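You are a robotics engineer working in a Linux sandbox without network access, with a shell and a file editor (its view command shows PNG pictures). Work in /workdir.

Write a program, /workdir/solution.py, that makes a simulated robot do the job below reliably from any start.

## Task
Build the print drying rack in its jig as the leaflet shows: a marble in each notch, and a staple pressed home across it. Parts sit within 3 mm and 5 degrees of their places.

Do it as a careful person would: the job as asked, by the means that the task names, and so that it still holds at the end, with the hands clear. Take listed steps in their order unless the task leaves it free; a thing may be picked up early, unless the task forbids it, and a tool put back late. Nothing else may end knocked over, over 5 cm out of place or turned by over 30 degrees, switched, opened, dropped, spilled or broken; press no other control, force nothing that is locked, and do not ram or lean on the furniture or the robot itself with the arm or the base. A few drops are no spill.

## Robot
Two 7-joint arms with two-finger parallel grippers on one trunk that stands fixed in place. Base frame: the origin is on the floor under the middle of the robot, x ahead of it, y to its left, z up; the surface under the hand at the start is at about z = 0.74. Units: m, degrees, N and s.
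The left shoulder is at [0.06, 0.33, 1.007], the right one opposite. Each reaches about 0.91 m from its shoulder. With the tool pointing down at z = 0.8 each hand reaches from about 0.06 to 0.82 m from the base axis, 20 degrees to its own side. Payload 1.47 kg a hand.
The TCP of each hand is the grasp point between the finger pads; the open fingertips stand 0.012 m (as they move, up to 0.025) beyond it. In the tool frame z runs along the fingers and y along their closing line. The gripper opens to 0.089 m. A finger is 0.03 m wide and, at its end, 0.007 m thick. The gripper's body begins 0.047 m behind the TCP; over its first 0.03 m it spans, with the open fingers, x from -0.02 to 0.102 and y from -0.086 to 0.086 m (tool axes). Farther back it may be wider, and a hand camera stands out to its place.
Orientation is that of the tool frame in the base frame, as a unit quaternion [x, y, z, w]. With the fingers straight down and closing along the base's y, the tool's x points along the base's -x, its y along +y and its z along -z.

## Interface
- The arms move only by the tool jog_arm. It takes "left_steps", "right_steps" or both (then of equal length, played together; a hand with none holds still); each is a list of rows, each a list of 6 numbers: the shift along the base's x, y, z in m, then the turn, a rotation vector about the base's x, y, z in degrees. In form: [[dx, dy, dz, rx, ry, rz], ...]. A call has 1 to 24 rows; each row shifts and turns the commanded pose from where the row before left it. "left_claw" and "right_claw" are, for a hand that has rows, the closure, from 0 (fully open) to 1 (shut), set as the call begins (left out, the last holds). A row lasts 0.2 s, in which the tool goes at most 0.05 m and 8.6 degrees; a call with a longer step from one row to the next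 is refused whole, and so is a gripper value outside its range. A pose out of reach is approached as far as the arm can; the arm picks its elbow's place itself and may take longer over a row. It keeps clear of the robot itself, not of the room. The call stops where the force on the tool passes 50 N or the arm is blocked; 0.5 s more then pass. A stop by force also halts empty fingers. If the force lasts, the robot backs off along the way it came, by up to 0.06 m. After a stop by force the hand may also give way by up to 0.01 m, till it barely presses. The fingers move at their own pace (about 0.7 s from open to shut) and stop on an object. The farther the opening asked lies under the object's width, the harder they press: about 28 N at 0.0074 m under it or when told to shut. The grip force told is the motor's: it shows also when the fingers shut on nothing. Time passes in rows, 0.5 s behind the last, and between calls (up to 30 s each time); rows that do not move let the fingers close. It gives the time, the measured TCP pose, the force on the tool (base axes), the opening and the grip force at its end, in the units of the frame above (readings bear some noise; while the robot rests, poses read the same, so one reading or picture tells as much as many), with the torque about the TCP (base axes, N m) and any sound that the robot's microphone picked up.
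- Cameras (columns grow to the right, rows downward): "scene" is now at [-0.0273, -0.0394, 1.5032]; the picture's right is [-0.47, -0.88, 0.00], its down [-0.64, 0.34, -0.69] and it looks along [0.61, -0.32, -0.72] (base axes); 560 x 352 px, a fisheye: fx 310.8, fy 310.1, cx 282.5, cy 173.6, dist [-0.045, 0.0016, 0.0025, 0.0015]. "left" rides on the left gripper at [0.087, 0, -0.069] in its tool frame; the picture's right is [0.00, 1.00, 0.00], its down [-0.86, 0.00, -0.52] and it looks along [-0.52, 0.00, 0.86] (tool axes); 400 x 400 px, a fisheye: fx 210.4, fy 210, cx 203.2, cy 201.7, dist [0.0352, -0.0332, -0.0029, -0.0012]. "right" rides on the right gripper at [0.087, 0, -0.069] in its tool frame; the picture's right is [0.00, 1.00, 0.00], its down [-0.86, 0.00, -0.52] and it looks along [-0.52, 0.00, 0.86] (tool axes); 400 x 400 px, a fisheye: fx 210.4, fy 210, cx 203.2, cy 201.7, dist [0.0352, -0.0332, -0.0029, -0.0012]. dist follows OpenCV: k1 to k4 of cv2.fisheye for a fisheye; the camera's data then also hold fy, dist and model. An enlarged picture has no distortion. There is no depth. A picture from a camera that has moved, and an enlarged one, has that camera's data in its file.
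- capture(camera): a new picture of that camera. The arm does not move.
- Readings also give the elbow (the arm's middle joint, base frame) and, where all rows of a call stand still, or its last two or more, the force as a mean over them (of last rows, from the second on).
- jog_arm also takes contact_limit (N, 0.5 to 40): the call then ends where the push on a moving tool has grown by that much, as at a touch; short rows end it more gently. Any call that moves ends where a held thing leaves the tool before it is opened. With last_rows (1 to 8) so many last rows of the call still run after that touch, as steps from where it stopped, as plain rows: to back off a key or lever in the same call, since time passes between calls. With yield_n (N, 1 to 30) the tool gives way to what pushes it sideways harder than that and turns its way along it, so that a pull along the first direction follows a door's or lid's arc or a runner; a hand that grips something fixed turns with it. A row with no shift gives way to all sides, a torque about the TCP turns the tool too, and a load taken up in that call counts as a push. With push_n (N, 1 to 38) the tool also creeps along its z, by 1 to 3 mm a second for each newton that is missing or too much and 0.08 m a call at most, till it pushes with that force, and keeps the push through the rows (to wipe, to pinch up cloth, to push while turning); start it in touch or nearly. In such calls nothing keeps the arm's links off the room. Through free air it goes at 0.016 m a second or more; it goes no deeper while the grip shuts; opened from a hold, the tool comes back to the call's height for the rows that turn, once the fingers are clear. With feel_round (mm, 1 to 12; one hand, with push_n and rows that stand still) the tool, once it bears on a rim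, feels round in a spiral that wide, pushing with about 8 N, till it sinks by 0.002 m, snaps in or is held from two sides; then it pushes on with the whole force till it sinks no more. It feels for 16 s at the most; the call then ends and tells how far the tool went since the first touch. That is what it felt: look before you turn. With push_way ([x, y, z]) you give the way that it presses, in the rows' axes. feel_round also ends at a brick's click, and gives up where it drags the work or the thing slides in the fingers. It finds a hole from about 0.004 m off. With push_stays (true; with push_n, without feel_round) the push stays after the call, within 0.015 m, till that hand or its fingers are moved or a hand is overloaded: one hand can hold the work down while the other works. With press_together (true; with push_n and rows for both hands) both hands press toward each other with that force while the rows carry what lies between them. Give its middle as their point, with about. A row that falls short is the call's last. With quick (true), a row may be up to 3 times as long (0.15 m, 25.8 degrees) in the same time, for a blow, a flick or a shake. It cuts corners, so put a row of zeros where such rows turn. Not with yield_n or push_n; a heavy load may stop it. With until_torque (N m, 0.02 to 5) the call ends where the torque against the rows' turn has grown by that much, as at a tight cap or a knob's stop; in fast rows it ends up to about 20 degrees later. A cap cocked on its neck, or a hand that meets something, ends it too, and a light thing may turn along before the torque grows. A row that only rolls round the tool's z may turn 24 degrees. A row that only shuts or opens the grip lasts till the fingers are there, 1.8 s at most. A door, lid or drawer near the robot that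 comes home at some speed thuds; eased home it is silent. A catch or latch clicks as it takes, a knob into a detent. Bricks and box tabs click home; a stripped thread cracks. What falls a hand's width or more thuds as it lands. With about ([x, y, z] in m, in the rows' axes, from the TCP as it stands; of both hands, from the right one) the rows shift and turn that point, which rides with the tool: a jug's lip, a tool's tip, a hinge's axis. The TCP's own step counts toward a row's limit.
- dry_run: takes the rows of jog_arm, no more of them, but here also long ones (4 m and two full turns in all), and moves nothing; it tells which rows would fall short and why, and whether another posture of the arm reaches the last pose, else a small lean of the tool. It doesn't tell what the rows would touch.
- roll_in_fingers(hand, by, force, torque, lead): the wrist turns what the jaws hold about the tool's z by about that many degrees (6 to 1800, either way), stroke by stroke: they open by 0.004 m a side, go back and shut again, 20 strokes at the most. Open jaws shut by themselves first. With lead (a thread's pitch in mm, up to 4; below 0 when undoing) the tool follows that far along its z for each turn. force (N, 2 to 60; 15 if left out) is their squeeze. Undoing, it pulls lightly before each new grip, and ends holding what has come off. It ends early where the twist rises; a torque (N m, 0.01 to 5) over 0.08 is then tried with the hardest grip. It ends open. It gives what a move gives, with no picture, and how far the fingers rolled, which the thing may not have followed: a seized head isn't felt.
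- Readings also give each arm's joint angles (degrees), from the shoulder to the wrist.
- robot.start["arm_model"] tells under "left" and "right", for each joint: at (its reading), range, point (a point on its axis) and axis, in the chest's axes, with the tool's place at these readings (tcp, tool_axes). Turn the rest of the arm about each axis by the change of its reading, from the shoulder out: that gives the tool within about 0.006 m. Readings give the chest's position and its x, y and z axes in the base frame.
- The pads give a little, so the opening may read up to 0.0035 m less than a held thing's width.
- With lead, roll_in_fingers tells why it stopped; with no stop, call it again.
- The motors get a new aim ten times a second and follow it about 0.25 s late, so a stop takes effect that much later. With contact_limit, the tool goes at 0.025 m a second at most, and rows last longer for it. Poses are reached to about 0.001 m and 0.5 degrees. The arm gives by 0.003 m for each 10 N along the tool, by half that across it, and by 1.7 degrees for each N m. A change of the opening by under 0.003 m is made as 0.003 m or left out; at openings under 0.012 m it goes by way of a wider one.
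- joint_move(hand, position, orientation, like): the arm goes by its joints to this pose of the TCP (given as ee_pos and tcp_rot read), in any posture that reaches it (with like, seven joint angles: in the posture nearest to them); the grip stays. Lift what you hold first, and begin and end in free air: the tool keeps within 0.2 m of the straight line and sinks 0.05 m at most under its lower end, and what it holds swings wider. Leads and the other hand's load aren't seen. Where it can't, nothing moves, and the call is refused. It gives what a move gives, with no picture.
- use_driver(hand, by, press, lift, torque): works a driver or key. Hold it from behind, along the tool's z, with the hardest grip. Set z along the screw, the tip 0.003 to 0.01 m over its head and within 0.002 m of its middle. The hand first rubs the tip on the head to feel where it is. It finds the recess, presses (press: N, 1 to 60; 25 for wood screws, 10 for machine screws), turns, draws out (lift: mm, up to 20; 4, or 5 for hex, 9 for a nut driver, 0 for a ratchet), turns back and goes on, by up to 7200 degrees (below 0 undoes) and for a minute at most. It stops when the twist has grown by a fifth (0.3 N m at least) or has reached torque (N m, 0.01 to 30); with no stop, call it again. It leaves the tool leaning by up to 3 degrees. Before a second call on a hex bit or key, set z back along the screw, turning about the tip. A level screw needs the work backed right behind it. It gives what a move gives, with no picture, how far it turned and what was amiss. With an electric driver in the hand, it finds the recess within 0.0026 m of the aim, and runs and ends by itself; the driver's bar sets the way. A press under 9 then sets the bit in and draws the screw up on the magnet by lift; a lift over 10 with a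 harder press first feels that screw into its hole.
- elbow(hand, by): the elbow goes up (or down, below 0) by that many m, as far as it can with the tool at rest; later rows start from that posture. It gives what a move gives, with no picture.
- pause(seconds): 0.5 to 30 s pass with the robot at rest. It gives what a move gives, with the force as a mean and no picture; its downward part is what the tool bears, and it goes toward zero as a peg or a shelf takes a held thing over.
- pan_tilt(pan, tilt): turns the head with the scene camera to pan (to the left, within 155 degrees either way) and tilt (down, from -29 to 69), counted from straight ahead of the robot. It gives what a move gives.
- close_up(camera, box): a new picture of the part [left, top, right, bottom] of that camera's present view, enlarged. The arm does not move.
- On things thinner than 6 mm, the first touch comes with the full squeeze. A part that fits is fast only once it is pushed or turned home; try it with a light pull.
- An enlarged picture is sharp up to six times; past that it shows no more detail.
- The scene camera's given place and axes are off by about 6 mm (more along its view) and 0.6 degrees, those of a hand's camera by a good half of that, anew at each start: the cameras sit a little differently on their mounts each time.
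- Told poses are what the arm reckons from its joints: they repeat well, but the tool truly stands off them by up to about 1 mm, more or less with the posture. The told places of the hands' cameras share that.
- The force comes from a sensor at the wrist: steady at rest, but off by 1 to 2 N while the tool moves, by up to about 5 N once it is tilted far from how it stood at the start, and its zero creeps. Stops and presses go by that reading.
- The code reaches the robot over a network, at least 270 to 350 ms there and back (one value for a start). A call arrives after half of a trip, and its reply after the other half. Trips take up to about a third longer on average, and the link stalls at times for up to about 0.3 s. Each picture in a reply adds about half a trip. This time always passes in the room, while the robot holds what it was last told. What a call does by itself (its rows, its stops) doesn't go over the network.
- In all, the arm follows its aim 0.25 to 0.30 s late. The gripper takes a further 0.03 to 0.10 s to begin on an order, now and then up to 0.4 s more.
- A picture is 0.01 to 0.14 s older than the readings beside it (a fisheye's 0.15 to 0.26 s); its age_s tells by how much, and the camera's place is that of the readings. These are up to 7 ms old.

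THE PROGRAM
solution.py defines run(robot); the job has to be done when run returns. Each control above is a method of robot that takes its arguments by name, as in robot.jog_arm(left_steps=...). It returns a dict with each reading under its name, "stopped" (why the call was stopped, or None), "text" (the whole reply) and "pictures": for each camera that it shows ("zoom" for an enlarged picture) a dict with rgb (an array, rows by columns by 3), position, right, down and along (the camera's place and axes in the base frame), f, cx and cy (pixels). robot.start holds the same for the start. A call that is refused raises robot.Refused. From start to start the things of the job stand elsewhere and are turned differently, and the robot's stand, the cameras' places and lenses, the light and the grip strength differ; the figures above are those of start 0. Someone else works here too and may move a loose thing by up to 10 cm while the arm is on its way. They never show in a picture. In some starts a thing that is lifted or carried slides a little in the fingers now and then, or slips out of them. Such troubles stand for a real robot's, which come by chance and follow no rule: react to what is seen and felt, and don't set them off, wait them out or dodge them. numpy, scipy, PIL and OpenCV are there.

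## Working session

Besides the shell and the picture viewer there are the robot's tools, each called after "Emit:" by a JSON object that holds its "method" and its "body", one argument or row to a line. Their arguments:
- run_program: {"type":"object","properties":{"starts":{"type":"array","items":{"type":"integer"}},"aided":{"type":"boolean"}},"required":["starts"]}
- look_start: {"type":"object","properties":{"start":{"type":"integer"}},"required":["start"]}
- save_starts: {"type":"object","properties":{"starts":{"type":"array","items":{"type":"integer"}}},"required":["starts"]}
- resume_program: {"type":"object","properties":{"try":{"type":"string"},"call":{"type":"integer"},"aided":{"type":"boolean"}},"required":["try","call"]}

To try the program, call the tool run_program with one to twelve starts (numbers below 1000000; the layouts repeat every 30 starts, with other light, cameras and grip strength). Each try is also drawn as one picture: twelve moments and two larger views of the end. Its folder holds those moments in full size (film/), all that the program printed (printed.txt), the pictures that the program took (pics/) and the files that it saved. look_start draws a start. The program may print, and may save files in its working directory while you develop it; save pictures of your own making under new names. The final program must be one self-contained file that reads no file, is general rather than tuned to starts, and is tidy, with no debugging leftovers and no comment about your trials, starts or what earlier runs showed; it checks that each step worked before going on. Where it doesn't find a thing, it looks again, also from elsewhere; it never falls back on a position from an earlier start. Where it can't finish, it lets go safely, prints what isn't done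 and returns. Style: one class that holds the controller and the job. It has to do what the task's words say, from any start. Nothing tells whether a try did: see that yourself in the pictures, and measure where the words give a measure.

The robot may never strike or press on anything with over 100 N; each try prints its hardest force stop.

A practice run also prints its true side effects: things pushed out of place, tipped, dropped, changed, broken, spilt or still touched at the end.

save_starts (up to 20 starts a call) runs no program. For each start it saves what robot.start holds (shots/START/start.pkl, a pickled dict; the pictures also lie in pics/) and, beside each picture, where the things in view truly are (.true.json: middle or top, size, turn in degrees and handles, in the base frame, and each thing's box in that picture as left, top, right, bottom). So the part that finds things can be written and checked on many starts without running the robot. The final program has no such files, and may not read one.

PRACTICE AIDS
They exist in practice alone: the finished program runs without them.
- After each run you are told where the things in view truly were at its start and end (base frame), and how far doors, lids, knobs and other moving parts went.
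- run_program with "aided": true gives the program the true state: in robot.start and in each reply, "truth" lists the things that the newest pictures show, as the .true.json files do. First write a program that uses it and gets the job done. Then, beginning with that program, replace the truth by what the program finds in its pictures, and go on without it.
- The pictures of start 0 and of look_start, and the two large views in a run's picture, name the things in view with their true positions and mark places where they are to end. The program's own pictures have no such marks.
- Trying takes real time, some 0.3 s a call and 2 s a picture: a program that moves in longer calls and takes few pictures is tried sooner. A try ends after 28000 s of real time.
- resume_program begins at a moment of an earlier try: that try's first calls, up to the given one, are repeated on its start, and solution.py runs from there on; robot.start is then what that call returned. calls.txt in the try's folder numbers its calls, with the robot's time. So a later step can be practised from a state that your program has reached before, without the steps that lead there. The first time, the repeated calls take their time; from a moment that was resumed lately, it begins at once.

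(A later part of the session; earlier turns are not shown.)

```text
truly, at the start (base frame, m): notched rail middle [0.44, -0.233, 0.753], turned -87.0 degrees; blue marble middle [0.668, -0.122, 0.75], turned -127.0 degrees; blue marble middle [0.515, -0.157, 0.75], turned 145.0 degrees; blue marble middle [0.671, -0.273, 0.75], turned 40.0 degrees; wire staple middle [0.5, -0.005, 0.757], turned -90.0 degrees; wire staple middle [0.545, -0.005, 0.757], turned -90.0 degrees; wire staple middle [0.59, -0.005, 0.757], turned -90.0 degrees; white sample box right front ear middle [0.478, 0.187, 0.741], turned to -0.0 degrees (shut 90.0, open 0.0); blue bundle middle [0.565, 0.105, 0.748], turned 0.0 degrees; white sample box right side middle [0.565, 0.187, 0.741], turned to 0.0 degrees (shut 90.0, open 0.0); white sample box inner wall middle [0.418, 0.34, 0.741], turned to -0.0 degrees (shut 90.0, open 0.0); white sample box wall top middle [0.447, 0.34, 0.741], turned to -0.0 degrees (shut 90.0, open 0.0); white sample box front wall middle [0.477, 0.34, 0.741], turned to -0.0 degrees (shut 90.0, open 0.0)
truly, at the end (base frame, m): notched rail middle [0.585, -0.205, 0.762], turned -90.0 degrees; blue marble middle [0.583, -0.201, 0.763], turned -126.0 degrees; blue marble middle [0.583, -0.127, 0.763], turned -125.0 degrees; blue marble middle [0.583, -0.278, 0.763], turned 85.0 degrees; wire staple middle [0.582, -0.281, 0.768], turned -90.0 degrees; wire staple middle [0.582, -0.205, 0.768], turned -90.0 degrees; wire staple middle [0.582, -0.129, 0.768], turned -90.0 degrees; drying rack leaflet middle [0.836, -0.156, 0.873], turned -99.0 degrees; white sample box inner wall middle [0.418, 0.34, 0.741], turned to -0.0 degrees (shut 90.0, open 0.0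); white sample box wall top middle [0.447, 0.34, 0.741], turned to -0.0 degrees (shut 90.0, open 0.0); white sample box front wall middle [0.477, 0.34, 0.741], turned to -0.0 degrees (shut 90.0, open 0.0); white sample box right front ear middle [0.478, 0.187, 0.741], turned to -0.0 degrees (shut 90.0, open 0.0); blue bundle middle [0.565, 0.105, 0.748], turned 0.0 degrees; white sample box middle [0.565, 0.34, 0.741], turned -90.0 degrees; white sample box right side middle [0.565, 0.187, 0.741], turned to 0.0 degrees (shut 90.0, open 0.0); white sample box left front ear middle [0.478, 0.493, 0.741], turned to -0.0 degrees (shut 90.0, open 0.0)
truly, parts that move: white sample box right front ear turns from 90 (shut) to 0 (open) degrees: -0 at the start, -0 to -0 on the way, -0 at the end; white sample box right side turns from 90 (shut) to 0 (open) degrees: 0 at the start, 0 to 0 on the way, 0 at the end; white sample box inner wall turns from 90 (shut) to 0 (open) degrees: -0 at the start, -0 to -0 on the way, -0 at the end; white sample box wall top turns from 90 (shut) to 0 (open) degrees: -0 at the start, -0 to -0 on the way, -0 at the end; white sample box front wall turns from 90 (shut) to 0 (open) degrees: -0 at the start, -0 to -0 on the way, -0 at the end; white sample box left front ear turns from 90 (shut) to 0 (open) degrees: -0 at the start, -0 to -0 on the way, -0 at the end; white sample box back wall turns from 90 (shut) to 0 (open) degrees: -0 at the start, -0 to -0 on the way, -0 at the end; white sample box right back ear turns from 90 (shut) to 0 (open) degrees: 0 at the start, 0 to 0 on the way, 0 at the end

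start 214: the program ran to its end; ended at 469 s after 214 calls; force stops 0; side effects: none; picture: runs/033_start214/film.png
truly, at the start (base frame, m): notched rail middle [0.471, -0.261, 0.753], turned -95.0 degrees; blue marble middle [0.647, -0.215, 0.75], turned -9.0 degrees; blue marble middle [0.414, -0.472, 0.75], turned 87.0 degrees; blue marble middle [0.572, -0.24, 0.759], turned -35.0 degrees; wire staple middle [0.5, -0.055, 0.757], turned -90.0 degrees; wire staple middle [0.545, -0.055, 0.757], turned -90.0 degrees; blue bundle middle [0.565, 0.055, 0.748], turned 0.0 degrees; white sample box right front ear middle [0.478, 0.137, 0.741], turned to -0.0 degrees (shut 90.0, open 0.0); white sample box right side middle [0.565, 0.137, 0.741], turned to 0.0 degrees (shut 90.0, open 0.0); white sample box right back ear middle [0.653, 0.137, 0.741], turned to 0.0 degrees (shut 90.0, open 0.0); white sample box front wall middle [0.477, 0.29, 0.741], turned to -0.0 degrees (shut 90.0, open 0.0); white sample box wall top middle [0.447, 0.29, 0.741], turned to -0.0 degrees (shut 90.0, open 0.0); white sample box inner wall middle [0.418, 0.29, 0.741], turned to -0.0 degrees (shut 90.0, open 0.0); white sample box middle [0.565, 0.29, 0.741], turned -90.0 degrees; white sample box right lid wing middle [0.739, 0.149, 0.741], turned to 0.0 degrees (shut 90.0, open 0.0); white sample box back wall middle [0.653, 0.29, 0.741], turned to -0.0 degrees (shut 90.0, open 0.0)
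truly, at the end (base frame, m): notched rail middle [0.585, -0.255, 0.762], turned -90.0 degrees; blue marble middle [0.584, -0.176, 0.763], turned 81.0 degrees; blue marble middle [0.583, -0.328, 0.763], turned -93.0 degrees; blue marble middle [0.583, -0.252, 0.763], turned -36.0 degrees; wire staple middle [0.582, -0.331, 0.768], turned -90.0 degrees; wire staple middle [0.582, -0.255, 0.768], turned -90.0 degrees; wire staple middle [0.583, -0.179, 0.768], turned -90.0 degrees; drying rack leaflet middle [0.841, -0.271, 0.873], turned -76.0 degrees; white sample box inner wall middle [0.418, 0.29, 0.741], turned to -0.0 degrees (shut 90.0, open 0.0); white sample box wall top middle [0.447, 0.29, 0.741], turned to -0.0 degrees (shut 90.0, open 0.0); white sample box front wall middle [0.477, 0.29, 0.741], turned to -0.0 degrees (shut 90.0, open 0.0); blue bundle middle [0.565, 0.055, 0.748], turned 0.0 degrees; white sample box right front ear middle [0.478, 0.137, 0.741], turned to -0.0 degrees (shut 90.0, open 0.0); white sample box middle [0.565, 0.29, 0.741], turned -90.0 degrees; white sample box left front ear middle [0.478, 0.443, 0.741], turned to -0.0 degrees (shut 90.0, open 0.0); white sample box right side middle [0.565, 0.137, 0.741], turned to 0.0 degrees (shut 90.0, open 0.0)
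truly, parts that move: white sample box right front ear turns from 90 (shut) to 0 (open) degrees: -0 at the start, -0 to -0 on the way, -0 at the end; white sample box right side turns from 90 (shut) to 0 (open) degrees: 0 at the start, 0 to 0 on the way, 0 at the end; white sample box right back ear turns from 90 (shut) to 0 (open) degrees: 0 at the start, 0 to 0 on the way, 0 at the end; white sample box front wall turns from 90 (shut) to 0 (open) degrees: -0 at the start, -0 to -0 on the way, -0 at the end; white sample box wall top turns from 90 (shut) to 0 (open) degrees: -0 at the start, -0 to -0 on the way, -0 at the end; white sample box inner wall turns from 90 (shut) to 0 (open) degrees: -0 at the start, -0 to -0 on the way, -0 at the end; white sample box right lid wing turns from 90 (shut) to 0 (open) degrees: 0 at the start, 0 to 0 on the way, 0 at the end; white sample box back wall turns from 90 (shut) to 0 (open) degrees: -0 at the start, -0 to -0 on the way, -0 at the end

start 215: the program ran to its end; ended at 487 s after 215 calls; force stops 0; side effects: none; picture: runs/033_start215/film.png
truly, at the start (base frame, m): notched rail middle [0.442, -0.213, 0.753], turned 90.0 degrees; blue marble middle [0.61, -0.233, 0.75], turned -157.0 degrees; blue marble middle [0.425, -0.446, 0.75], turned -127.0 degrees; blue marble middle [0.542, -0.228, 0.759], turned 57.0 degrees; wire staple middle [0.45, -0.005, 0.757], turned -90.0 degrees; wire staple middle [0.495, -0.005, 0.757], turned -90.0 degrees; wire staple middle [0.54, -0.005, 0.757], turned -90.0 degrees; blue bundle middle [0.515, 0.105, 0.748], turned 0.0 degrees; white sample box right front ear middle [0.428, 0.187, 0.741], turned to -0.0 degrees (shut 90.0, open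 0.0); white sample box right side middle [0.515, 0.187, 0.741], turned to 0.0 degrees (shut 90.0, open 0.0); white sample box right back ear middle [0.603, 0.187, 0.741], turned to 0.0 degrees (shut 90.0, open 0.0); white sample box right lid wing middle [0.689, 0.199, 0.741], turned to 0.0 degrees (shut 90.0, open 0.0); white sample box front wall middle [0.427, 0.34, 0.741], turned to -0.0 degrees (shut 90.0, open 0.0); white sample box middle [0.515, 0.34, 0.741], turned -90.0 degrees; white sample box wall top middle [0.397, 0.34, 0.741], turned to -0.0 degrees (shut 90.0, open 0.0); white sample box inner wall middle [0.368, 0.34, 0.741], turned to -0.0 degrees (shut 90.0, open 0.0)
truly, at the end (base frame, m): notched rail middle [0.536, -0.205, 0.762], turned -90.0 degrees; blue marble middle [0.533, -0.127, 0.763], turned -67.0 degrees; blue marble middle [0.533, -0.203, 0.763], turned 51.0 degrees; blue marble middle [0.533, -0.278, 0.763], turned 54.0 degrees; wire staple middle [0.532, -0.281, 0.768], turned -90.0 degrees; wire staple middle [0.533, -0.205, 0.768], turned -90.0 degrees; wire staple middle [0.533, -0.129, 0.768], turned -90.0 degrees; drying rack leaflet middle [0.77, -0.191, 0.873], turned -90.0 degrees; white sample box inner wall middle [0.368, 0.34, 0.741], turned to -0.0 degrees (shut 90.0, open 0.0); white sample box wall top middle [0.397, 0.34, 0.741], turned to -0.0 degrees (shut 90.0, open 0.0); white sample box front wall middle [0.427, 0.34, 0.741], turned to -0.0 degrees (shut 90.0, open 0.0); white sample box right front ear middle [0.428, 0.187, 0.741], turned to -0.0 degrees (shut 90.0, open 0.0); blue bundle middle [0.515, 0.105, 0.748], turned 0.0 degrees; white sample box middle [0.515, 0.34, 0.741], turned -90.0 degrees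; white sample box right side middle [0.515, 0.187, 0.741], turned to 0.0 degrees (shut 90.0, open 0.0); white sample box left front ear middle [0.428, 0.493, 0.741], turned to -0.0 degrees (shut 90.0, open 0.0)
truly, parts that move: white sample box right front ear turns from 90 (shut) to 0 (open) degrees: -0 at the start, -0 to -0 on the way, -0 at the end; white sample box right side turns from 90 (shut) to 0 (open) degrees: 0 at the start, 0 to 0 on the way, 0 at the end; white sample box right back ear turns from 90 (shut) to 0 (open) degrees: 0 at the start, 0 to 0 on the way, 0 at the end; white sample box right lid wing turns from 90 (shut) to 0 (open) degrees: 0 at the start, 0 to 0 on the way, 0 at the end; white sample box front wall turns from 90 (shut) to 0 (open) degrees: -0 at the start, -0 to -0 on the way, -0 at the end; white sample box wall top turns from 90 (shut) to 0 (open) degrees: -0 at the start, -0 to -0 on the way, -0 at the end; white sample box inner wall turns from 90 (shut) to 0 (open) degrees: -0 at the start, -0 to -0 on the way, -0 at the end; white sample box left front ear turns from 90 (shut) to 0 (open) degrees: -0 at the start, -0 to -0 on the way, -0 at the end

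start 216: the program ran to its end; ended at 449 s after 192 calls; force stops 0; side effects: none; picture: runs/033_start216/film.png
truly, at the start (base frame, m): notched rail middle [0.379, -0.35, 0.753], turned -109.0 degrees; blue marble middle [0.592, -0.409, 0.75], turned -18.0 degrees; blue marble middle [0.677, -0.316, 0.75], turned -4.0 degrees; blue marble middle [0.612, -0.343, 0.75], turned -144.0 degrees; wire staple middle [0.45, -0.005, 0.757], turned -90.0 degrees; wire staple middle [0.495, -0.005, 0.757], turned -90.0 degrees; wire staple middle [0.54, -0.005, 0.757], turned -90.0 degrees; blue bundle middle [0.515, 0.105, 0.748], turned 0.0 degrees; white sample box right front ear middle [0.428, 0.187, 0.741], turned to -0.0 degrees (shut 90.0, open 0.0); white sample box right side middle [0.515, 0.187, 0.741], turned to 0.0 degrees (shut 90.0, open 0.0); white sample box right back ear middle [0.603, 0.187, 0.741], turned to 0.0 degrees (shut 90.0, open 0.0); white sample box wall top middle [0.397, 0.34, 0.741], turned to -0.0 degrees (shut 90.0, open 0.0); white sample box inner wall middle [0.368, 0.34, 0.741], turned to -0.0 degrees (shut 90.0, open 0.0); white sample box front wall middle [0.427, 0.34, 0.741], turned to -0.0 degrees (shut 90.0, open 0.0); white sample box middle [0.515, 0.34, 0.741], turned -90.0 degrees
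truly, at the end (base frame, m): notched rail middle [0.535, -0.205, 0.762], turned -90.0 degrees; blue marble middle [0.532, -0.202, 0.763], turned 72.0 degrees; blue marble middle [0.532, -0.127, 0.763], turned 70.0 degrees; blue marble middle [0.532, -0.278, 0.763], turned 141.0 degrees; wire staple middle [0.532, -0.281, 0.768], turned -90.0 degrees; wire staple middle [0.532, -0.205, 0.768], turned -90.0 degrees; wire staple middle [0.532, -0.129, 0.768], turned -90.0 degrees; drying rack leaflet middle [0.785, -0.252, 0.873], turned -79.0 degrees; white sample box inner wall middle [0.368, 0.34, 0.741], turned to -0.0 degrees (shut 90.0, open 0.0); white sample box wall top middle [0.397, 0.34, 0.741], turned to -0.0 degrees (shut 90.0, open 0.0); white sample box front wall middle [0.427, 0.34, 0.741], turned to -0.0 degrees (shut 90.0, open 0.0); white sample box right front ear middle [0.428, 0.187, 0.741], turned to -0.0 degrees (shut 90.0, open 0.0); blue bundle middle [0.515, 0.105, 0.748], turned 0.0 degrees; white sample box middle [0.515, 0.34, 0.741], turned -90.0 degrees; white sample box right side middle [0.515, 0.187, 0.741], turned to 0.0 degrees (shut 90.0, open 0.0); white sample box left front ear middle [0.428, 0.493, 0.741], turned to -0.0 degrees (shut 90.0, open 0.0)
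truly, parts that move: white sample box right front ear turns from 90 (shut) to 0 (open) degrees: -0 at the start, -0 to -0 on the way, -0 at the end; white sample box right side turns from 90 (shut) to 0 (open) degrees: 0 at the start, 0 to 0 on the way, 0 at the end; white sample box right back ear turns from 90 (shut) to 0 (open) degrees: 0 at the start, 0 to 0 on the way, 0 at the end; white sample box wall top turns from 90 (shut) to 0 (open) degrees: -0 at the start, -0 to -0 on the way, -0 at the end; white sample box inner wall turns from 90 (shut) to 0 (open) degrees: -0 at the start, -0 to -0 on the way, -0 at the end; white sample box front wall turns from 90 (shut) to 0 (open) degrees: -0 at the start, -0 to -0 on the way, -0 at the end; white sample box left front ear turns from 90 (shut) to 0 (open) degrees: -0 at the start, -0 to -0 on the way, -0 at the end; white sample box back wall turns from 90 (shut) to 0 (open) degrees: -0 at the start, -0 to -0 on the way, -0 at the end

start 217: the program ran to its end; ended at 490 s after 212 calls; force stops 0; side effects: none; picture: runs/033_start217/film.png
truly, at the start (base frame, m): notched rail middle [0.474, -0.308, 0.753], turned 87.0 degrees; blue marble middle [0.568, -0.545, 0.75], turned -21.0 degrees; blue marble middle [0.599, -0.263, 0.759], turned -15.0 degrees; blue marble middle [0.571, -0.436, 0.75], turned -164.0 degrees; wire staple middle [0.55, -0.105, 0.757], turned -90.0 degrees; wire staple middle [0.595, -0.105, 0.757], turned -90.0 degrees; wire staple middle [0.64, -0.105, 0.757], turned -90.0 degrees; white sample box right front ear middle [0.528, 0.087, 0.741], turned to -0.0 degrees (shut 90.0, open 0.0); drying rack leaflet middle [0.798, -0.345, 0.873],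 turned -92.0 degrees; blue bundle middle [0.615, 0.005, 0.748], turned 0.0 degrees; white sample box inner wall middle [0.468, 0.24, 0.741], turned to -0.0 degrees (shut 90.0, open 0.0); white sample box right side middle [0.615, 0.087, 0.741], turned to 0.0 degrees (shut 90.0, open 0.0); white sample box wall top middle [0.497, 0.24, 0.741], turned to -0.0 degrees (shut 90.0, open 0.0); white sample box front wall middle [0.527, 0.24, 0.741], turned to -0.0 degrees (shut 90.0, open 0.0)
truly, at the end (base frame, m): notched rail middle [0.635, -0.304, 0.762], turned -90.0 degrees; blue marble middle [0.632, -0.301, 0.763], turned 159.0 degrees; blue marble middle [0.632, -0.377, 0.763], turned -8.0 degrees; blue marble middle [0.632, -0.227, 0.763], turned -74.0 degrees; wire staple middle [0.632, -0.38, 0.768], turned -90.0 degrees; wire staple middle [0.632, -0.304, 0.768], turned -90.0 degrees; wire staple middle [0.632, -0.228, 0.768], turned -90.0 degrees; drying rack leaflet middle [0.798, -0.345, 0.873], turned -92.0 degrees; white sample box inner wall middle [0.468, 0.24, 0.741], turned to -0.0 degrees (shut 90.0, open 0.0); white sample box wall top middle [0.497, 0.24, 0.741], turned to -0.0 degrees (shut 90.0, open 0.0); blue bundle middle [0.615, 0.005, 0.748], turned 0.0 degrees; white sample box front wall middle [0.527, 0.24, 0.741], turned to -0.0 degrees (shut 90.0, open 0.0); white sample box left front ear middle [0.528, 0.393, 0.741], turned to -0.0 degrees (shut 90.0, open 0.0); white sample box right front ear middle [0.528, 0.087, 0.741], turned to -0.0 degrees (shut 90.0, open 0.0); white sample box middle [0.615, 0.24, 0.741], turned -90.0 degrees; white sample box left side middle [0.615, 0.393, 0.741], turned to 0.0 degrees (shut 90.0,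 open 0.0)
truly, parts that move: white sample box right front ear turns from 90 (shut) to 0 (open) degrees: -0 at the start, -0 to -0 on the way, -0 at the end; white sample box inner wall turns from 90 (shut) to 0 (open) degrees: -0 at the start, -0 to -0 on the way, -0 at the end; white sample box right side turns from 90 (shut) to 0 (open) degrees: 0 at the start, 0 to 0 on the way, 0 at the end; white sample box wall top turns from 90 (shut) to 0 (open) degrees: -0 at the start, -0 to -0 on the way, -0 at the end; white sample box front wall turns from 90 (shut) to 0 (open) degrees: -0 at the start, -0 to -0 on the way, -0 at the end; white sample box left front ear turns from 90 (shut) to 0 (open) degrees: -0 at the start, -0 to -0 on the way, -0 at the end; white sample box left side turns from 90 (shut) to 0 (open) degrees: 0 at the start, 0 to 0 on the way, 0 at the end; white sample box right back ear turns from 90 (shut) to 0 (open) degrees: 0 at the start, 0 to 0 on the way, 0 at the end

start 218: the program ran to its end; ended at 479 s after 200 calls; force stops 0; side effects: none; picture: runs/033_start218/film.png
truly, at the start (base frame, m): notched rail middle [0.516, -0.27, 0.753], turned -91.0 degrees; blue marble middle [0.573, -0.227, 0.75], turned -168.0 degrees; blue marble middle [0.556, -0.498, 0.75], turned -135.0 degrees; blue marble middle [0.445, -0.298, 0.75], turned -134.0 degrees; wire staple middle [0.55, -0.055, 0.757], turned -90.0 degrees; wire staple middle [0.595, -0.055, 0.757], turned -90.0 degrees; wire staple middle [0.64, -0.055, 0.757], turned -90.0 degrees; blue bundle middle [0.615, 0.055, 0.748], turned 0.0 degrees; white sample box right front ear middle [0.528, 0.137, 0.741], turned to -0.0 degrees (shut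 90.0, open 0.0); white sample box right side middle [0.615, 0.137, 0.741], turned to 0.0 degrees (shut 90.0, open 0.0); white sample box right back ear middle [0.703, 0.137, 0.741], turned to 0.0 degrees (shut 90.0, open 0.0); white sample box front wall middle [0.527, 0.29, 0.741], turned to -0.0 degrees (shut 90.0, open 0.0); white sample box wall top middle [0.497, 0.29, 0.741], turned to -0.0 degrees (shut 90.0, open 0.0); white sample box inner wall middle [0.468, 0.29, 0.741], turned to -0.0 degrees (shut 90.0, open 0.0); white sample box middle [0.615, 0.29, 0.741], turned -90.0 degrees; white sample box right lid wing middle [0.79, 0.149, 0.741], turned to 0.0 degrees (shut 90.0, open 0.0)
truly, at the end (base frame, m): notched rail middle [0.635, -0.255, 0.762], turned -90.0 degrees; blue marble middle [0.632, -0.176, 0.763], turned -78.0 degrees; blue marble middle [0.633, -0.252, 0.763], turned 44.0 degrees; blue marble middle [0.633, -0.328, 0.763], turned -134.0 degrees; wire staple middle [0.632, -0.331, 0.768], turned -90.0 degrees; wire staple middle [0.632, -0.255, 0.768], turned -90.0 degrees; wire staple middle [0.632, -0.179, 0.768], turned -89.0 degrees; drying rack leaflet middle [0.871, -0.306, 0.873], turned -86.0 degrees; white sample box inner wall middle [0.468, 0.29, 0.741], turned to -0.0 degrees (shut 90.0, open 0.0); white sample box wall top middle [0.497, 0.29, 0.741], turned to -0.0 degrees (shut 90.0, open 0.0); blue bundle middle [0.615, 0.055, 0.748], turned 0.0 degrees; white sample box front wall middle [0.527, 0.29, 0.741], turned to -0.0 degrees (shut 90.0, open 0.0); white sample box right front ear middle [0.528, 0.137, 0.741], turned to -0.0 degrees (shut 90.0, open 0.0); white sample box left front ear middle [0.528, 0.443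, 0.741], turned to -0.0 degrees (shut 90.0, open 0.0); white sample box middle [0.615, 0.29, 0.741], turned -90.0 degrees; white sample box right side middle [0.615, 0.137, 0.741], turned to 0.0 degrees (shut 90.0, open 0.0)
truly, parts that move: white sample box right front ear turns from 90 (shut) to 0 (open) degrees: -0 at the start, -0 to -0 on the way, -0 at the end; white sample box right side turns from 90 (shut) to 0 (open) degrees: 0 at the start, 0 to 0 on the way, 0 at the end; white sample box right back ear turns from 90 (shut) to 0 (open) degrees: 0 at the start, 0 to 0 on the way, 0 at the end; white sample box front wall turns from 90 (shut) to 0 (open) degrees: -0 at the start, -0 to -0 on the way, -0 at the end; white sample box wall top turns from 90 (shut) to 0 (open) degrees: -0 at the start, -0 to -0 on the way, -0 at the end; white sample box inner wall turns from 90 (shut) to 0 (open) degrees: -0 at the start, -0 to -0 on the way, -0 at the end; white sample box right lid wing turns from 90 (shut) to 0 (open) degrees: 0 at the start, 0 to 0 on the way, 0 at the end; white sample box left front ear turns from 90 (shut) to 0 (open) degrees: -0 at the start, -0 to -0 on the way, -0 at the end

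start 219: the program ran to its end; ended at 438 s after 192 calls; force stops 0; side effects: none; picture: runs/033_start219/film.png
truly, at the start (base frame, m): notched rail middle [0.475, -0.229, 0.753], turned -97.0 degrees; blue marble middle [0.382, -0.252, 0.75], turned -11.0 degrees; blue marble middle [0.4, -0.29, 0.75], turned -118.0 degrees; blue marble middle [0.557, -0.403, 0.764], turned 142.0 degrees; white sample box right front ear middle [0.478, 0.187, 0.741], turned to -0.0 degrees (shut 90.0, open 0.0); blue bundle middle [0.565, 0.105, 0.748], turned 0.0 degrees; white sample box right side middle [0.565, 0.187, 0.741], turned to 0.0 degrees (shut 90.0, open 0.0); white sample box inner wall middle [0.418, 0.34, 0.741], turned to -0.0 degrees (shut 90.0, open 0.0); white sample box wall top middle [0.447, 0.34, 0.741], turned to -0.0 degrees (shut 90.0, open 0.0); white sample box right back ear middle [0.653, 0.187, 0.741], turned to 0.0 degrees (shut 90.0, open 0.0); white sample box front wall middle [0.477, 0.34, 0.741], turned to -0.0 degrees (shut 90.0, open 0.0)
truly, at the end (base frame, m): notched rail middle [0.586, -0.204, 0.762], turned -90.0 degrees; blue marble middle [0.582, -0.126, 0.763], turned -11.0 degrees; blue marble middle [0.583, -0.202, 0.763], turned -118.0 degrees; blue marble middle [0.584, -0.278, 0.763], turned -158.0 degrees; wire staple middle [0.583, -0.28, 0.768], turned -90.0 degrees; wire staple middle [0.583, -0.204, 0.768], turned -90.0 degrees; wire staple middle [0.583, -0.128, 0.768], turned -90.0 degrees; drying rack leaflet middle [0.84, -0.206, 0.873], turned -85.0 degrees; white sample box inner wall middle [0.418, 0.34, 0.741], turned to -0.0 degrees (shut 90.0, open 0.0); white sample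 box wall top middle [0.447, 0.34, 0.741], turned to -0.0 degrees (shut 90.0, open 0.0); white sample box front wall middle [0.477, 0.34, 0.741], turned to -0.0 degrees (shut 90.0, open 0.0); blue bundle middle [0.565, 0.105, 0.748], turned 0.0 degrees; white sample box right front ear middle [0.478, 0.187, 0.741], turned to -0.0 degrees (shut 90.0, open 0.0); white sample box middle [0.565, 0.34, 0.741], turned -90.0 degrees; white sample box right side middle [0.565, 0.187, 0.741], turned to 0.0 degrees (shut 90.0, open 0.0); white sample box left front ear middle [0.478, 0.493, 0.741], turned to -0.0 degrees (shut 90.0, open 0.0)
truly, parts that move: white sample box right front ear turns from 90 (shut) to 0 (open) degrees: -0 at the start, -0 to -0 on the way, -0 at the end; white sample box right side turns from 90 (shut) to 0 (open) degrees: 0 at the start, 0 to 0 on the way, 0 at the end; white sample box inner wall turns from 90 (shut) to 0 (open) degrees: -0 at the start, -0 to -0 on the way, -0 at the end; white sample box wall top turns from 90 (shut) to 0 (open) degrees: -0 at the start, -0 to -0 on the way, -0 at the end; white sample box right back ear turns from 90 (shut) to 0 (open) degrees: 0 at the start, 0 to 0 on the way, 0 at the end; white sample box front wall turns from 90 (shut) to 0 (open) degrees: -0 at the start, -0 to -0 on the way, -0 at the end; white sample box left front ear turns from 90 (shut) to 0 (open) degrees: -0 at the start, -0 to -0 on the way, -0 at the end; white sample box back wall turns from 90 (shut) to 0 (open) degrees: -0 at the start, -0 to -0 on the way, -0 at the end

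start 220: the program ran to its end; ended at 435 s after 194 calls; force stops 0; side effects: none; picture: runs/033_start220/film.png
truly, at the start (base frame, m): notched rail middle [0.318, -0.202, 0.753], turned -77.0 degrees; blue marble middle [0.431, -0.393, 0.764], turned 149.0 degrees; blue marble middle [0.51, -0.161, 0.75], turned 89.0 degrees; blue marble middle [0.508, -0.424, 0.75], turned -156.0 degrees; wire staple middle [0.35, -0.005, 0.757], turned -90.0 degrees; wire staple middle [0.395, -0.005, 0.757], turned -90.0 degrees; wire staple middle [0.44, -0.005, 0.757], turned -90.0 degrees; blue bundle middle [0.415, 0.105, 0.748], turned 0.0 degrees; white sample box right back ear middle [0.503, 0.187, 0.741], turned to 0.0 degrees (shut 90.0, open 0.0); white sample box right side middle [0.415, 0.187, 0.741], turned to 0.0 degrees (shut 90.0, open 0.0); white sample box right front ear middle [0.328, 0.187, 0.741], turned to -0.0 degrees (shut 90.0, open 0.0); white sample box right lid wing middle [0.589, 0.199, 0.741], turned to 0.0 degrees (shut 90.0, open 0.0); drying rack leaflet middle [0.667, -0.215, 0.873], turned -83.0 degrees; white sample box back wall middle [0.503, 0.34, 0.741], turned to -0.0 degrees (shut 90.0, open 0.0); white sample box middle [0.415, 0.34, 0.741], turned -90.0 degrees; white sample box lid middle [0.586, 0.34, 0.741], turned to -0.0 degrees (shut 90.0, open 0.0)
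truly, at the end (base frame, m): notched rail middle [0.435, -0.205, 0.762], turned -90.0 degrees; blue marble middle [0.433, -0.278, 0.763], turned -151.0 degrees; blue marble middle [0.433, -0.126, 0.763], turned 179.0 degrees; blue marble middle [0.433, -0.203, 0.763], turned 24.0 degrees; wire staple middle [0.432, -0.281, 0.768], turned -90.0 degrees; wire staple middle [0.432, -0.205, 0.768], turned -90.0 degrees; wire staple middle [0.432, -0.129, 0.768], turned -90.0 degrees; drying rack leaflet middle [0.667, -0.215, 0.873], turned -83.0 degrees; white sample box middle [0.415, 0.34, 0.741], turned -90.0 degrees; white sample box front wall middle [0.327, 0.34, 0.741], turned to -0.0 degrees (shut 90.0, open 0.0); white sample box right side middle [0.415, 0.187, 0.741], turned to 0.0 degrees (shut 90.0, open 0.0); white sample box right front ear middle [0.328, 0.187, 0.741], turned to -0.0 degrees (shut 90.0, open 0.0); white sample box wall top middle [0.297, 0.34, 0.741], turned to -0.0 degrees (shut 90.0, open 0.0); white sample box inner wall middle [0.268, 0.34, 0.741], turned to -0.0 degrees (shut 90.0, open 0.0); blue bundle middle [0.415, 0.105, 0.748], turned 0.0 degrees; white sample box back wall middle [0.503, 0.34, 0.741], turned to -0.0 degrees (shut 90.0, open 0.0)
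truly, parts that move: white sample box right back ear turns from 90 (shut) to 0 (open) degrees: 0 at the start, 0 to 0 on the way, 0 at the end; white sample box right side turns from 90 (shut) to 0 (open) degrees: 0 at the start, 0 to 0 on the way, 0 at the end; white sample box right front ear turns from 90 (shut) to 0 (open) degrees: -0 at the start, -0 to -0 on the way, -0 at the end; white sample box right lid wing turns from 90 (shut) to 0 (open) degrees: 0 at the start, 0 to 0 on the way, 0 at the end; white sample box back wall turns from 90 (shut) to 0 (open) degrees: -0 at the start, -0 to -0 on the way, -0 at the end; white sample box lid turns from 90 (shut) to 0 (open) degrees: -0 at the start, -0 to -0 on the way, -0 at the end; white sample box front wall turns from 90 (shut) to 0 (open) degrees: -0 at the start, -0 to -0 on the way, -0 at the end; white sample box wall top turns from 90 (shut) to 0 (open) degrees: -0 at the start, -0 to -0 on the way, -0 at the end

start 221: the program ran to its end; ended at 555 s after 258 calls; force stops 0; side effects: none; picture: runs/033_start221/film.png
truly, at the start (base frame, m): notched rail middle [0.39, -0.239, 0.753], turned -70.0 degrees; blue marble middle [0.52, -0.314, 0.759], turned 41.0 degrees; blue marble middle [0.527, -0.099, 0.759], turned -51.0 degrees; blue marble middle [0.61, -0.214, 0.75], turned -46.0 degrees; wire staple middle [0.45, -0.005, 0.757], turned -90.0 degrees; wire staple middle [0.495, -0.005, 0.757], turned -90.0 degrees; wire staple middle [0.54, -0.005, 0.757], turned -90.0 degrees; blue bundle middle [0.515, 0.105, 0.748], turned 0.0 degrees; white sample box right front ear middle [0.428, 0.187, 0.741], turned to -0.0 degrees (shut 90.0, open 0.0); white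 sample box right side middle [0.515, 0.187, 0.741], turned to 0.0 degrees (shut 90.0, open 0.0); white sample box right back ear middle [0.603, 0.187, 0.741], turned to 0.0 degrees (shut 90.0, open 0.0); white sample box front wall middle [0.427, 0.34, 0.741], turned to -0.0 degrees (shut 90.0, open 0.0); white sample box wall top middle [0.397, 0.34, 0.741], turned to -0.0 degrees (shut 90.0, open 0.0); white sample box middle [0.515, 0.34, 0.741], turned -90.0 degrees; white sample box right lid wing middle [0.689, 0.199, 0.741], turned to 0.0 degrees (shut 90.0, open 0.0); white sample box inner wall middle [0.368, 0.34, 0.741], turned to -0.0 degrees (shut 90.0, open 0.0)
truly, at the end (base frame, m): notched rail middle [0.535, -0.204, 0.762], turned -90.0 degrees; blue marble middle [0.534, -0.202, 0.763], turned 94.0 degrees; blue marble middle [0.533, -0.278, 0.763], turned -86.0 degrees; blue marble middle [0.533, -0.126, 0.763], turned 44.0 degrees; wire staple middle [0.532, -0.28, 0.768], turned -90.0 degrees; wire staple middle [0.532, -0.204, 0.768], turned -90.0 degrees; wire staple middle [0.532, -0.128, 0.768], turned -90.0 degrees; drying rack leaflet middle [0.779, -0.123, 0.873], turned -92.0 degrees; white sample box inner wall middle [0.368, 0.34, 0.741], turned to -0.0 degrees (shut 90.0, open 0.0); white sample box wall top middle [0.397, 0.34, 0.741], turned to -0.0 degrees (shut 90.0, open 0.0); white sample box front wall middle [0.427, 0.34, 0.741], turned to -0.0 degrees (shut 90.0, open 0.0); white sample box right front ear middle [0.428, 0.187, 0.741], turned to -0.0 degrees (shut 90.0, open 0.0); blue bundle middle [0.515, 0.105, 0.748], turned 0.0 degrees; white sample box middle [0.515, 0.34, 0.741], turned -90.0 degrees; white sample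 box right side middle [0.515, 0.187, 0.741], turned to 0.0 degrees (shut 90.0, open 0.0); white sample box left front ear middle [0.428, 0.493, 0.741], turned to -0.0 degrees (shut 90.0, open 0.0)
truly, parts that move: white sample box right front ear turns from 90 (shut) to 0 (open) degrees: -0 at the start, -0 to -0 on the way, -0 at the end; white sample box right side turns from 90 (shut) to 0 (open) degrees: 0 at the start, 0 to 0 on the way, 0 at the end; white sample box right back ear turns from 90 (shut) to 0 (open) degrees: 0 at the start, 0 to 0 on the way, 0 at the end; white sample box front wall turns from 90 (shut) to 0 (open) degrees: -0 at the start, -0 to -0 on the way, -0 at the end; white sample box wall top turns from 90 (shut) to 0 (open) degrees: -0 at the start, -0 to -0 on the way, -0 at the end; white sample box right lid wing turns from 90 (shut) to 0 (open) degrees: 0 at the start, 0 to 0 on the way, 0 at the end; white sample box inner wall turns from 90 (shut) to 0 (open) degrees: -0 at the start, -0 to -0 on the way, -0 at the end; white sample box left front ear turns from 90 (shut) to 0 (open) degrees: -0 at the start, -0 to -0 on the way, -0 at the end
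```

```bash
cd /workdir; cp solution.py dev/solution_033.py; cat runs/033_*/printed.txt | wc -c; head -c 600 runs/033_start210/calls.txt
```

```text
0
1 3.1 s jog_arm
2 3.5 s capture
3 4.0 s capture
4 7.7 s joint_move
5 9.6 s jog_arm
6 9.9 s capture
7 11.9 s joint_move
8 12.3 s capture
9 15.3 s jog_arm
10 15.7 s close_up
11 18.2 s jog_arm
12 18.6 s close_up
13 21.1 s jog_arm
14 21.4 s capture
15 24.4 s jog_arm
16 27.2 s joint_move
17 27.5 s capture
18 33.5 s joint_move
19 33.9 s capture
20 41.5 s joint_move
21 43.1 s jog_arm
22 43.5 s capture
23 45.0 s capture
24 49.7 s close_up
25 50.5 s close_up
26 51.3 s close_up
27 53.6 s jog_arm
28 56.3 s joint_move
29 56.7 s close_up
30 60.8 s jog_arm
31 62.3 s jog_arm
32 64.6 s jog_arm
```

View /workdir/runs/033_start213/film.png

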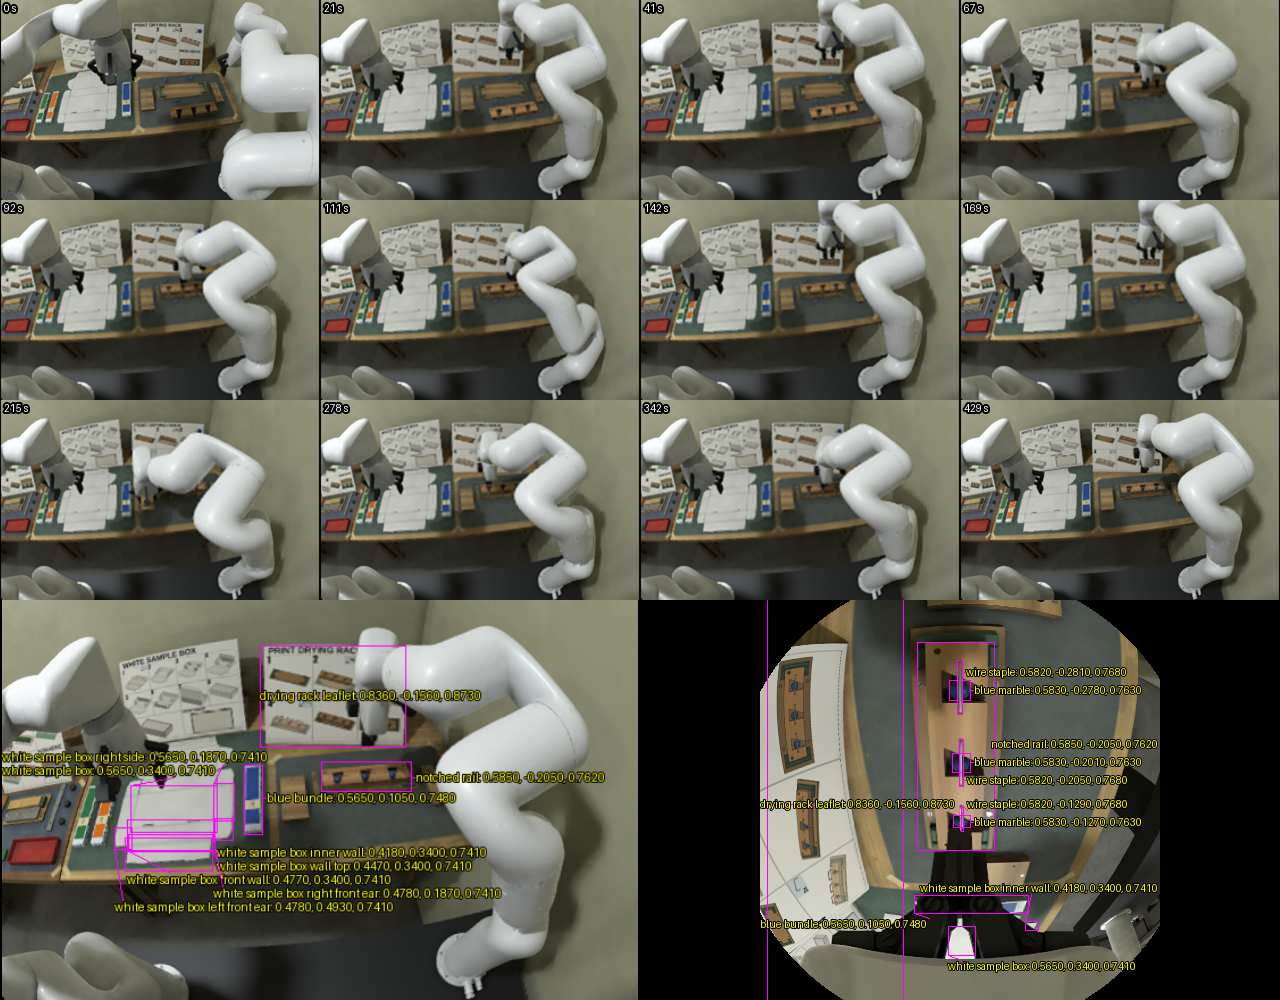

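```bash
cd /workdir; cmp solution.py dev/solution_033.py && echo same; wc -l solution.py; grep -n "open(\|pickle\|imwrite\|truth" solution.py | head
```

```text
same
1369 solution.py
```

Emit:
{"method": "run_program", "body": {
  "starts": [222,223,224,225,226,227,228,229,230,231,232,233]
}}

```text
start 222: the program ran to its end; ended at 428 s after 193 calls; force stops 0; side effects: none; picture: runs/034_start222/film.png
truly, at the start (base frame, m): notched rail middle [0.312, -0.181, 0.753], turned -100.0 degrees; blue marble middle [0.304, -0.39, 0.75], turned -66.0 degrees; blue marble middle [0.56, -0.119, 0.75], turned 95.0 degrees; blue marble middle [0.526, -0.383, 0.75], turned -63.0 degrees; wire staple middle [0.35, -0.005, 0.757], turned -90.0 degrees; wire staple middle [0.395, -0.005, 0.757], turned -90.0 degrees; wire staple middle [0.44, -0.005, 0.757], turned -90.0 degrees; drying rack leaflet middle [0.69, -0.24, 0.873], turned -81.0 degrees; blue bundle middle [0.415, 0.105, 0.748], turned 0.0 degrees; white sample box right side middle [0.415, 0.187, 0.741], turned to 0.0 degrees (shut 90.0, open 0.0); white sample box right front ear middle [0.328, 0.187, 0.741], turned to -0.0 degrees (shut 90.0, open 0.0); white sample box right back ear middle [0.503, 0.187, 0.741], turned to 0.0 degrees (shut 90.0, open 0.0); white sample box right lid wing middle [0.59, 0.199, 0.741], turned to 0.0 degrees (shut 90.0, open 0.0)
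truly, at the end (base frame, m): notched rail middle [0.434, -0.206, 0.762], turned -90.0 degrees; blue marble middle [0.432, -0.203, 0.763], turned 24.0 degrees; blue marble middle [0.432, -0.127, 0.763], turned 170.0 degrees; blue marble middle [0.432, -0.279, 0.763], turned -18.0 degrees; wire staple middle [0.431, -0.282, 0.768], turned -90.0 degrees; wire staple middle [0.431, -0.206, 0.768], turned -90.0 degrees; wire staple middle [0.431, -0.13, 0.768], turned -90.0 degrees; drying rack leaflet middle [0.69, -0.24, 0.873], turned -81.0 degrees; white sample box middle [0.415, 0.34, 0.741], turned -90.0 degrees; white sample box front wall middle [0.327, 0.34, 0.741], turned to -0.0 degrees (shut 90.0, open 0.0); white sample box right side middle [0.415, 0.187, 0.741], turned to 0.0 degrees (shut 90.0, open 0.0); white sample box right front ear middle [0.328, 0.187, 0.741], turned to -0.0 degrees (shut 90.0, open 0.0); white sample box wall top middle [0.297, 0.34, 0.741], turned to -0.0 degrees (shut 90.0, open 0.0); white sample box inner wall middle [0.268, 0.34, 0.741], turned to -0.0 degrees (shut 90.0, open 0.0); blue bundle middle [0.415, 0.105, 0.748], turned 0.0 degrees; white sample box back wall middle [0.504, 0.34, 0.741], turned to -0.0 degrees (shut 90.0, open 0.0)
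truly, parts that move: white sample box right side turns from 90 (shut) to 0 (open) degrees: 0 at the start, 0 to 0 on the way, 0 at the end; white sample box right front ear turns from 90 (shut) to 0 (open) degrees: -0 at the start, -0 to -0 on the way, -0 at the end; white sample box right back ear turns from 90 (shut) to 0 (open) degrees: 0 at the start, 0 to 0 on the way, 0 at the end; white sample box right lid wing turns from 90 (shut) to 0 (open) degrees: 0 at the start, 0 to 0 on the way, 0 at the end; white sample box front wall turns from 90 (shut) to 0 (open) degrees: -0 at the start, -0 to -0 on the way, -0 at the end; white sample box wall top turns from 90 (shut) to 0 (open) degrees: -0 at the start, -0 to -0 on the way, -0 at the end; white sample box inner wall turns from 90 (shut) to 0 (open) degrees: -0 at the start, -0 to -0 on the way, -0 at the end; white sample box back wall turns from 90 (shut) to 0 (open) degrees: -0 at the start, -0 to -0 on the way, -0 at the end

start 223: the program ran to its end; ended at 505 s after 233 calls; force stops 0; side effects: none; picture: runs/034_start223/film.png
truly, at the start (base frame, m): notched rail middle [0.366, -0.233, 0.753], turned -89.0 degrees; blue marble middle [0.575, -0.479, 0.75], turned -140.0 degrees; blue marble middle [0.523, -0.164, 0.759], turned 7.0 degrees; blue marble middle [0.517, -0.283, 0.759], turned 128.0 degrees; wire staple middle [0.45, -0.005, 0.757], turned -90.0 degrees; wire staple middle [0.495, -0.005, 0.757], turned -90.0 degrees; blue bundle middle [0.515, 0.105, 0.748], turned 0.0 degrees; white sample box right front ear middle [0.428, 0.187, 0.741], turned to -0.0 degrees (shut 90.0, open 0.0); white sample box right side middle [0.515, 0.187, 0.741],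 turned to 0.0 degrees (shut 90.0, open 0.0); white sample box right back ear middle [0.603, 0.187, 0.741], turned to 0.0 degrees (shut 90.0, open 0.0); drying rack leaflet middle [0.768, -0.228, 0.873], turned -94.0 degrees; white sample box wall top middle [0.397, 0.34, 0.741], turned to -0.0 degrees (shut 90.0, open 0.0); white sample box inner wall middle [0.368, 0.34, 0.741], turned to -0.0 degrees (shut 90.0, open 0.0); white sample box front wall middle [0.427, 0.34, 0.741], turned to -0.0 degrees (shut 90.0, open 0.0)
truly, at the end (base frame, m): notched rail middle [0.536, -0.205, 0.762], turned -90.0 degrees; blue marble middle [0.533, -0.125, 0.763], turned 38.0 degrees; blue marble middle [0.533, -0.279, 0.763], turned 9.0 degrees; blue marble middle [0.534, -0.202, 0.763], turned 171.0 degrees; wire staple middle [0.533, -0.281, 0.768], turned -90.0 degrees; wire staple middle [0.533, -0.205, 0.768], turned -90.0 degrees; wire staple middle [0.533, -0.129, 0.768], turned -90.0 degrees; drying rack leaflet middle [0.768, -0.228, 0.873], turned -94.0 degrees; white sample box inner wall middle [0.368, 0.34, 0.741], turned to -0.0 degrees (shut 90.0, open 0.0); white sample box wall top middle [0.397, 0.34, 0.741], turned to -0.0 degrees (shut 90.0, open 0.0); white sample box front wall middle [0.427, 0.34, 0.741], turned to -0.0 degrees (shut 90.0, open 0.0); white sample box right front ear middle [0.428, 0.187, 0.741], turned to -0.0 degrees (shut 90.0, open 0.0); blue bundle middle [0.515, 0.105, 0.748], turned 0.0 degrees; white sample box middle [0.515, 0.34, 0.741], turned -90.0 degrees; white sample box right side middle [0.515, 0.187, 0.741], turned to 0.0 degrees (shut 90.0, open 0.0); white sample box left front ear middle [0.428, 0.493, 0.741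], turned to -0.0 degrees (shut 90.0, open 0.0)
truly, parts that move: white sample box right front ear turns from 90 (shut) to 0 (open) degrees: -0 at the start, -0 to -0 on the way, -0 at the end; white sample box right side turns from 90 (shut) to 0 (open) degrees: 0 at the start, 0 to 0 on the way, 0 at the end; white sample box right back ear turns from 90 (shut) to 0 (open) degrees: 0 at the start, 0 to 0 on the way, 0 at the end; white sample box wall top turns from 90 (shut) to 0 (open) degrees: -0 at the start, -0 to -0 on the way, -0 at the end; white sample box inner wall turns from 90 (shut) to 0 (open) degrees: -0 at the start, -0 to -0 on the way, -0 at the end; white sample box front wall turns from 90 (shut) to 0 (open) degrees: -0 at the start, -0 to -0 on the way, -0 at the end; white sample box left front ear turns from 90 (shut) to 0 (open) degrees: -0 at the start, -0 to -0 on the way, -0 at the end; white sample box back wall turns from 90 (shut) to 0 (open) degrees: -0 at the start, -0 to -0 on the way, -0 at the end

start 224: the program ran to its end; ended at 454 s after 195 calls; force stops 0; side effects: none; picture: runs/034_start224/film.png
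truly, at the start (base frame, m): notched rail middle [0.544, -0.213, 0.753], turned -93.0 degrees; blue marble middle [0.664, -0.462, 0.75], turned -145.0 degrees; blue marble middle [0.746, -0.315, 0.75], turned 152.0 degrees; blue marble middle [0.571, -0.454, 0.75], turned 120.0 degrees; wire staple middle [0.55, -0.005, 0.757], turned -90.0 degrees; wire staple middle [0.595, -0.005, 0.757], turned -90.0 degrees; white sample box right front ear middle [0.528, 0.187, 0.741], turned to -0.0 degrees (shut 90.0, open 0.0); blue bundle middle [0.615, 0.105, 0.748], turned 0.0 degrees; white sample box right side middle [0.615, 0.187, 0.741], turned to 0.0 degrees (shut 90.0, open 0.0); white sample box inner wall middle [0.468, 0.34, 0.741], turned to -0.0 degrees (shut 90.0, open 0.0); white sample box wall top middle [0.497, 0.34, 0.741], turned to -0.0 degrees (shut 90.0, open 0.0); white sample box front wall middle [0.527, 0.34, 0.741], turned to -0.0 degrees (shut 90.0, open 0.0); white sample box right back ear middle [0.703, 0.187, 0.741], turned to 0.0 degrees (shut 90.0, open 0.0); white sample box middle [0.615, 0.34, 0.741], turned -90.0 degrees; white sample box right lid wing middle [0.789, 0.199, 0.741], turned to 0.0 degrees (shut 90.0, open 0.0); white sample box back wall middle [0.703, 0.34, 0.741], turned to -0.0 degrees (shut 90.0, open 0.0)
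truly, at the end (base frame, m): notched rail middle [0.635, -0.205, 0.762], turned -90.0 degrees; blue marble middle [0.634, -0.278, 0.763], turned 33.0 degrees; blue marble middle [0.634, -0.126, 0.763], turned -118.0 degrees; blue marble middle [0.634, -0.202, 0.763], turned -59.0 degrees; wire staple middle [0.633, -0.281, 0.768], turned -90.0 degrees; wire staple middle [0.632, -0.205, 0.768], turned -90.0 degrees; wire staple middle [0.632, -0.129, 0.768], turned -90.0 degrees; drying rack leaflet middle [0.853, -0.126, 0.873], turned -88.0 degrees; white sample box inner wall middle [0.468, 0.34, 0.741], turned to -0.0 degrees (shut 90.0, open 0.0); blue bundle middle [0.615, 0.105, 0.748], turned 0.0 degrees; white sample box wall top middle [0.497, 0.34, 0.741], turned to -0.0 degrees (shut 90.0, open 0.0); white sample box front wall middle [0.527, 0.34, 0.741], turned to -0.0 degrees (shut 90.0, open 0.0); white sample box right front ear middle [0.528, 0.187, 0.741], turned to -0.0 degrees (shut 90.0, open 0.0); white sample box middle [0.615, 0.34, 0.741], turned -90.0 degrees; white sample box right side middle [0.615, 0.187, 0.741], turned to 0.0 degrees (shut 90.0, open 0.0); white sample box left front ear middle [0.528, 0.493, 0.741], turned to -0.0 degrees (shut 90.0, open 0.0)
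truly, parts that move: white sample box right front ear turns from 90 (shut) to 0 (open) degrees: -0 at the start, -0 to -0 on the way, -0 at the end; white sample box right side turns from 90 (shut) to 0 (open) degrees: 0 at the start, 0 to 0 on the way, 0 at the end; white sample box inner wall turns from 90 (shut) to 0 (open) degrees: -0 at the start, -0 to -0 on the way, -0 at the end; white sample box wall top turns from 90 (shut) to 0 (open) degrees: -0 at the start, -0 to -0 on the way, -0 at the end; white sample box front wall turns from 90 (shut) to 0 (open) degrees: -0 at the start, -0 to -0 on the way, -0 at the end; white sample box right back ear turns from 90 (shut) to 0 (open) degrees: 0 at the start, 0 to 0 on the way, 0 at the end; white sample box right lid wing turns from 90 (shut) to 0 (open) degrees: 0 at the start, 0 to 0 on the way, 0 at the end; white sample box back wall turns from 90 (shut) to 0 (open) degrees: -0 at the start, -0 to -0 on the way, -0 at the end

start 225: the program ran to its end; ended at 511 s after 233 calls; force stops 0; side effects: none; picture: runs/034_start225/film.png
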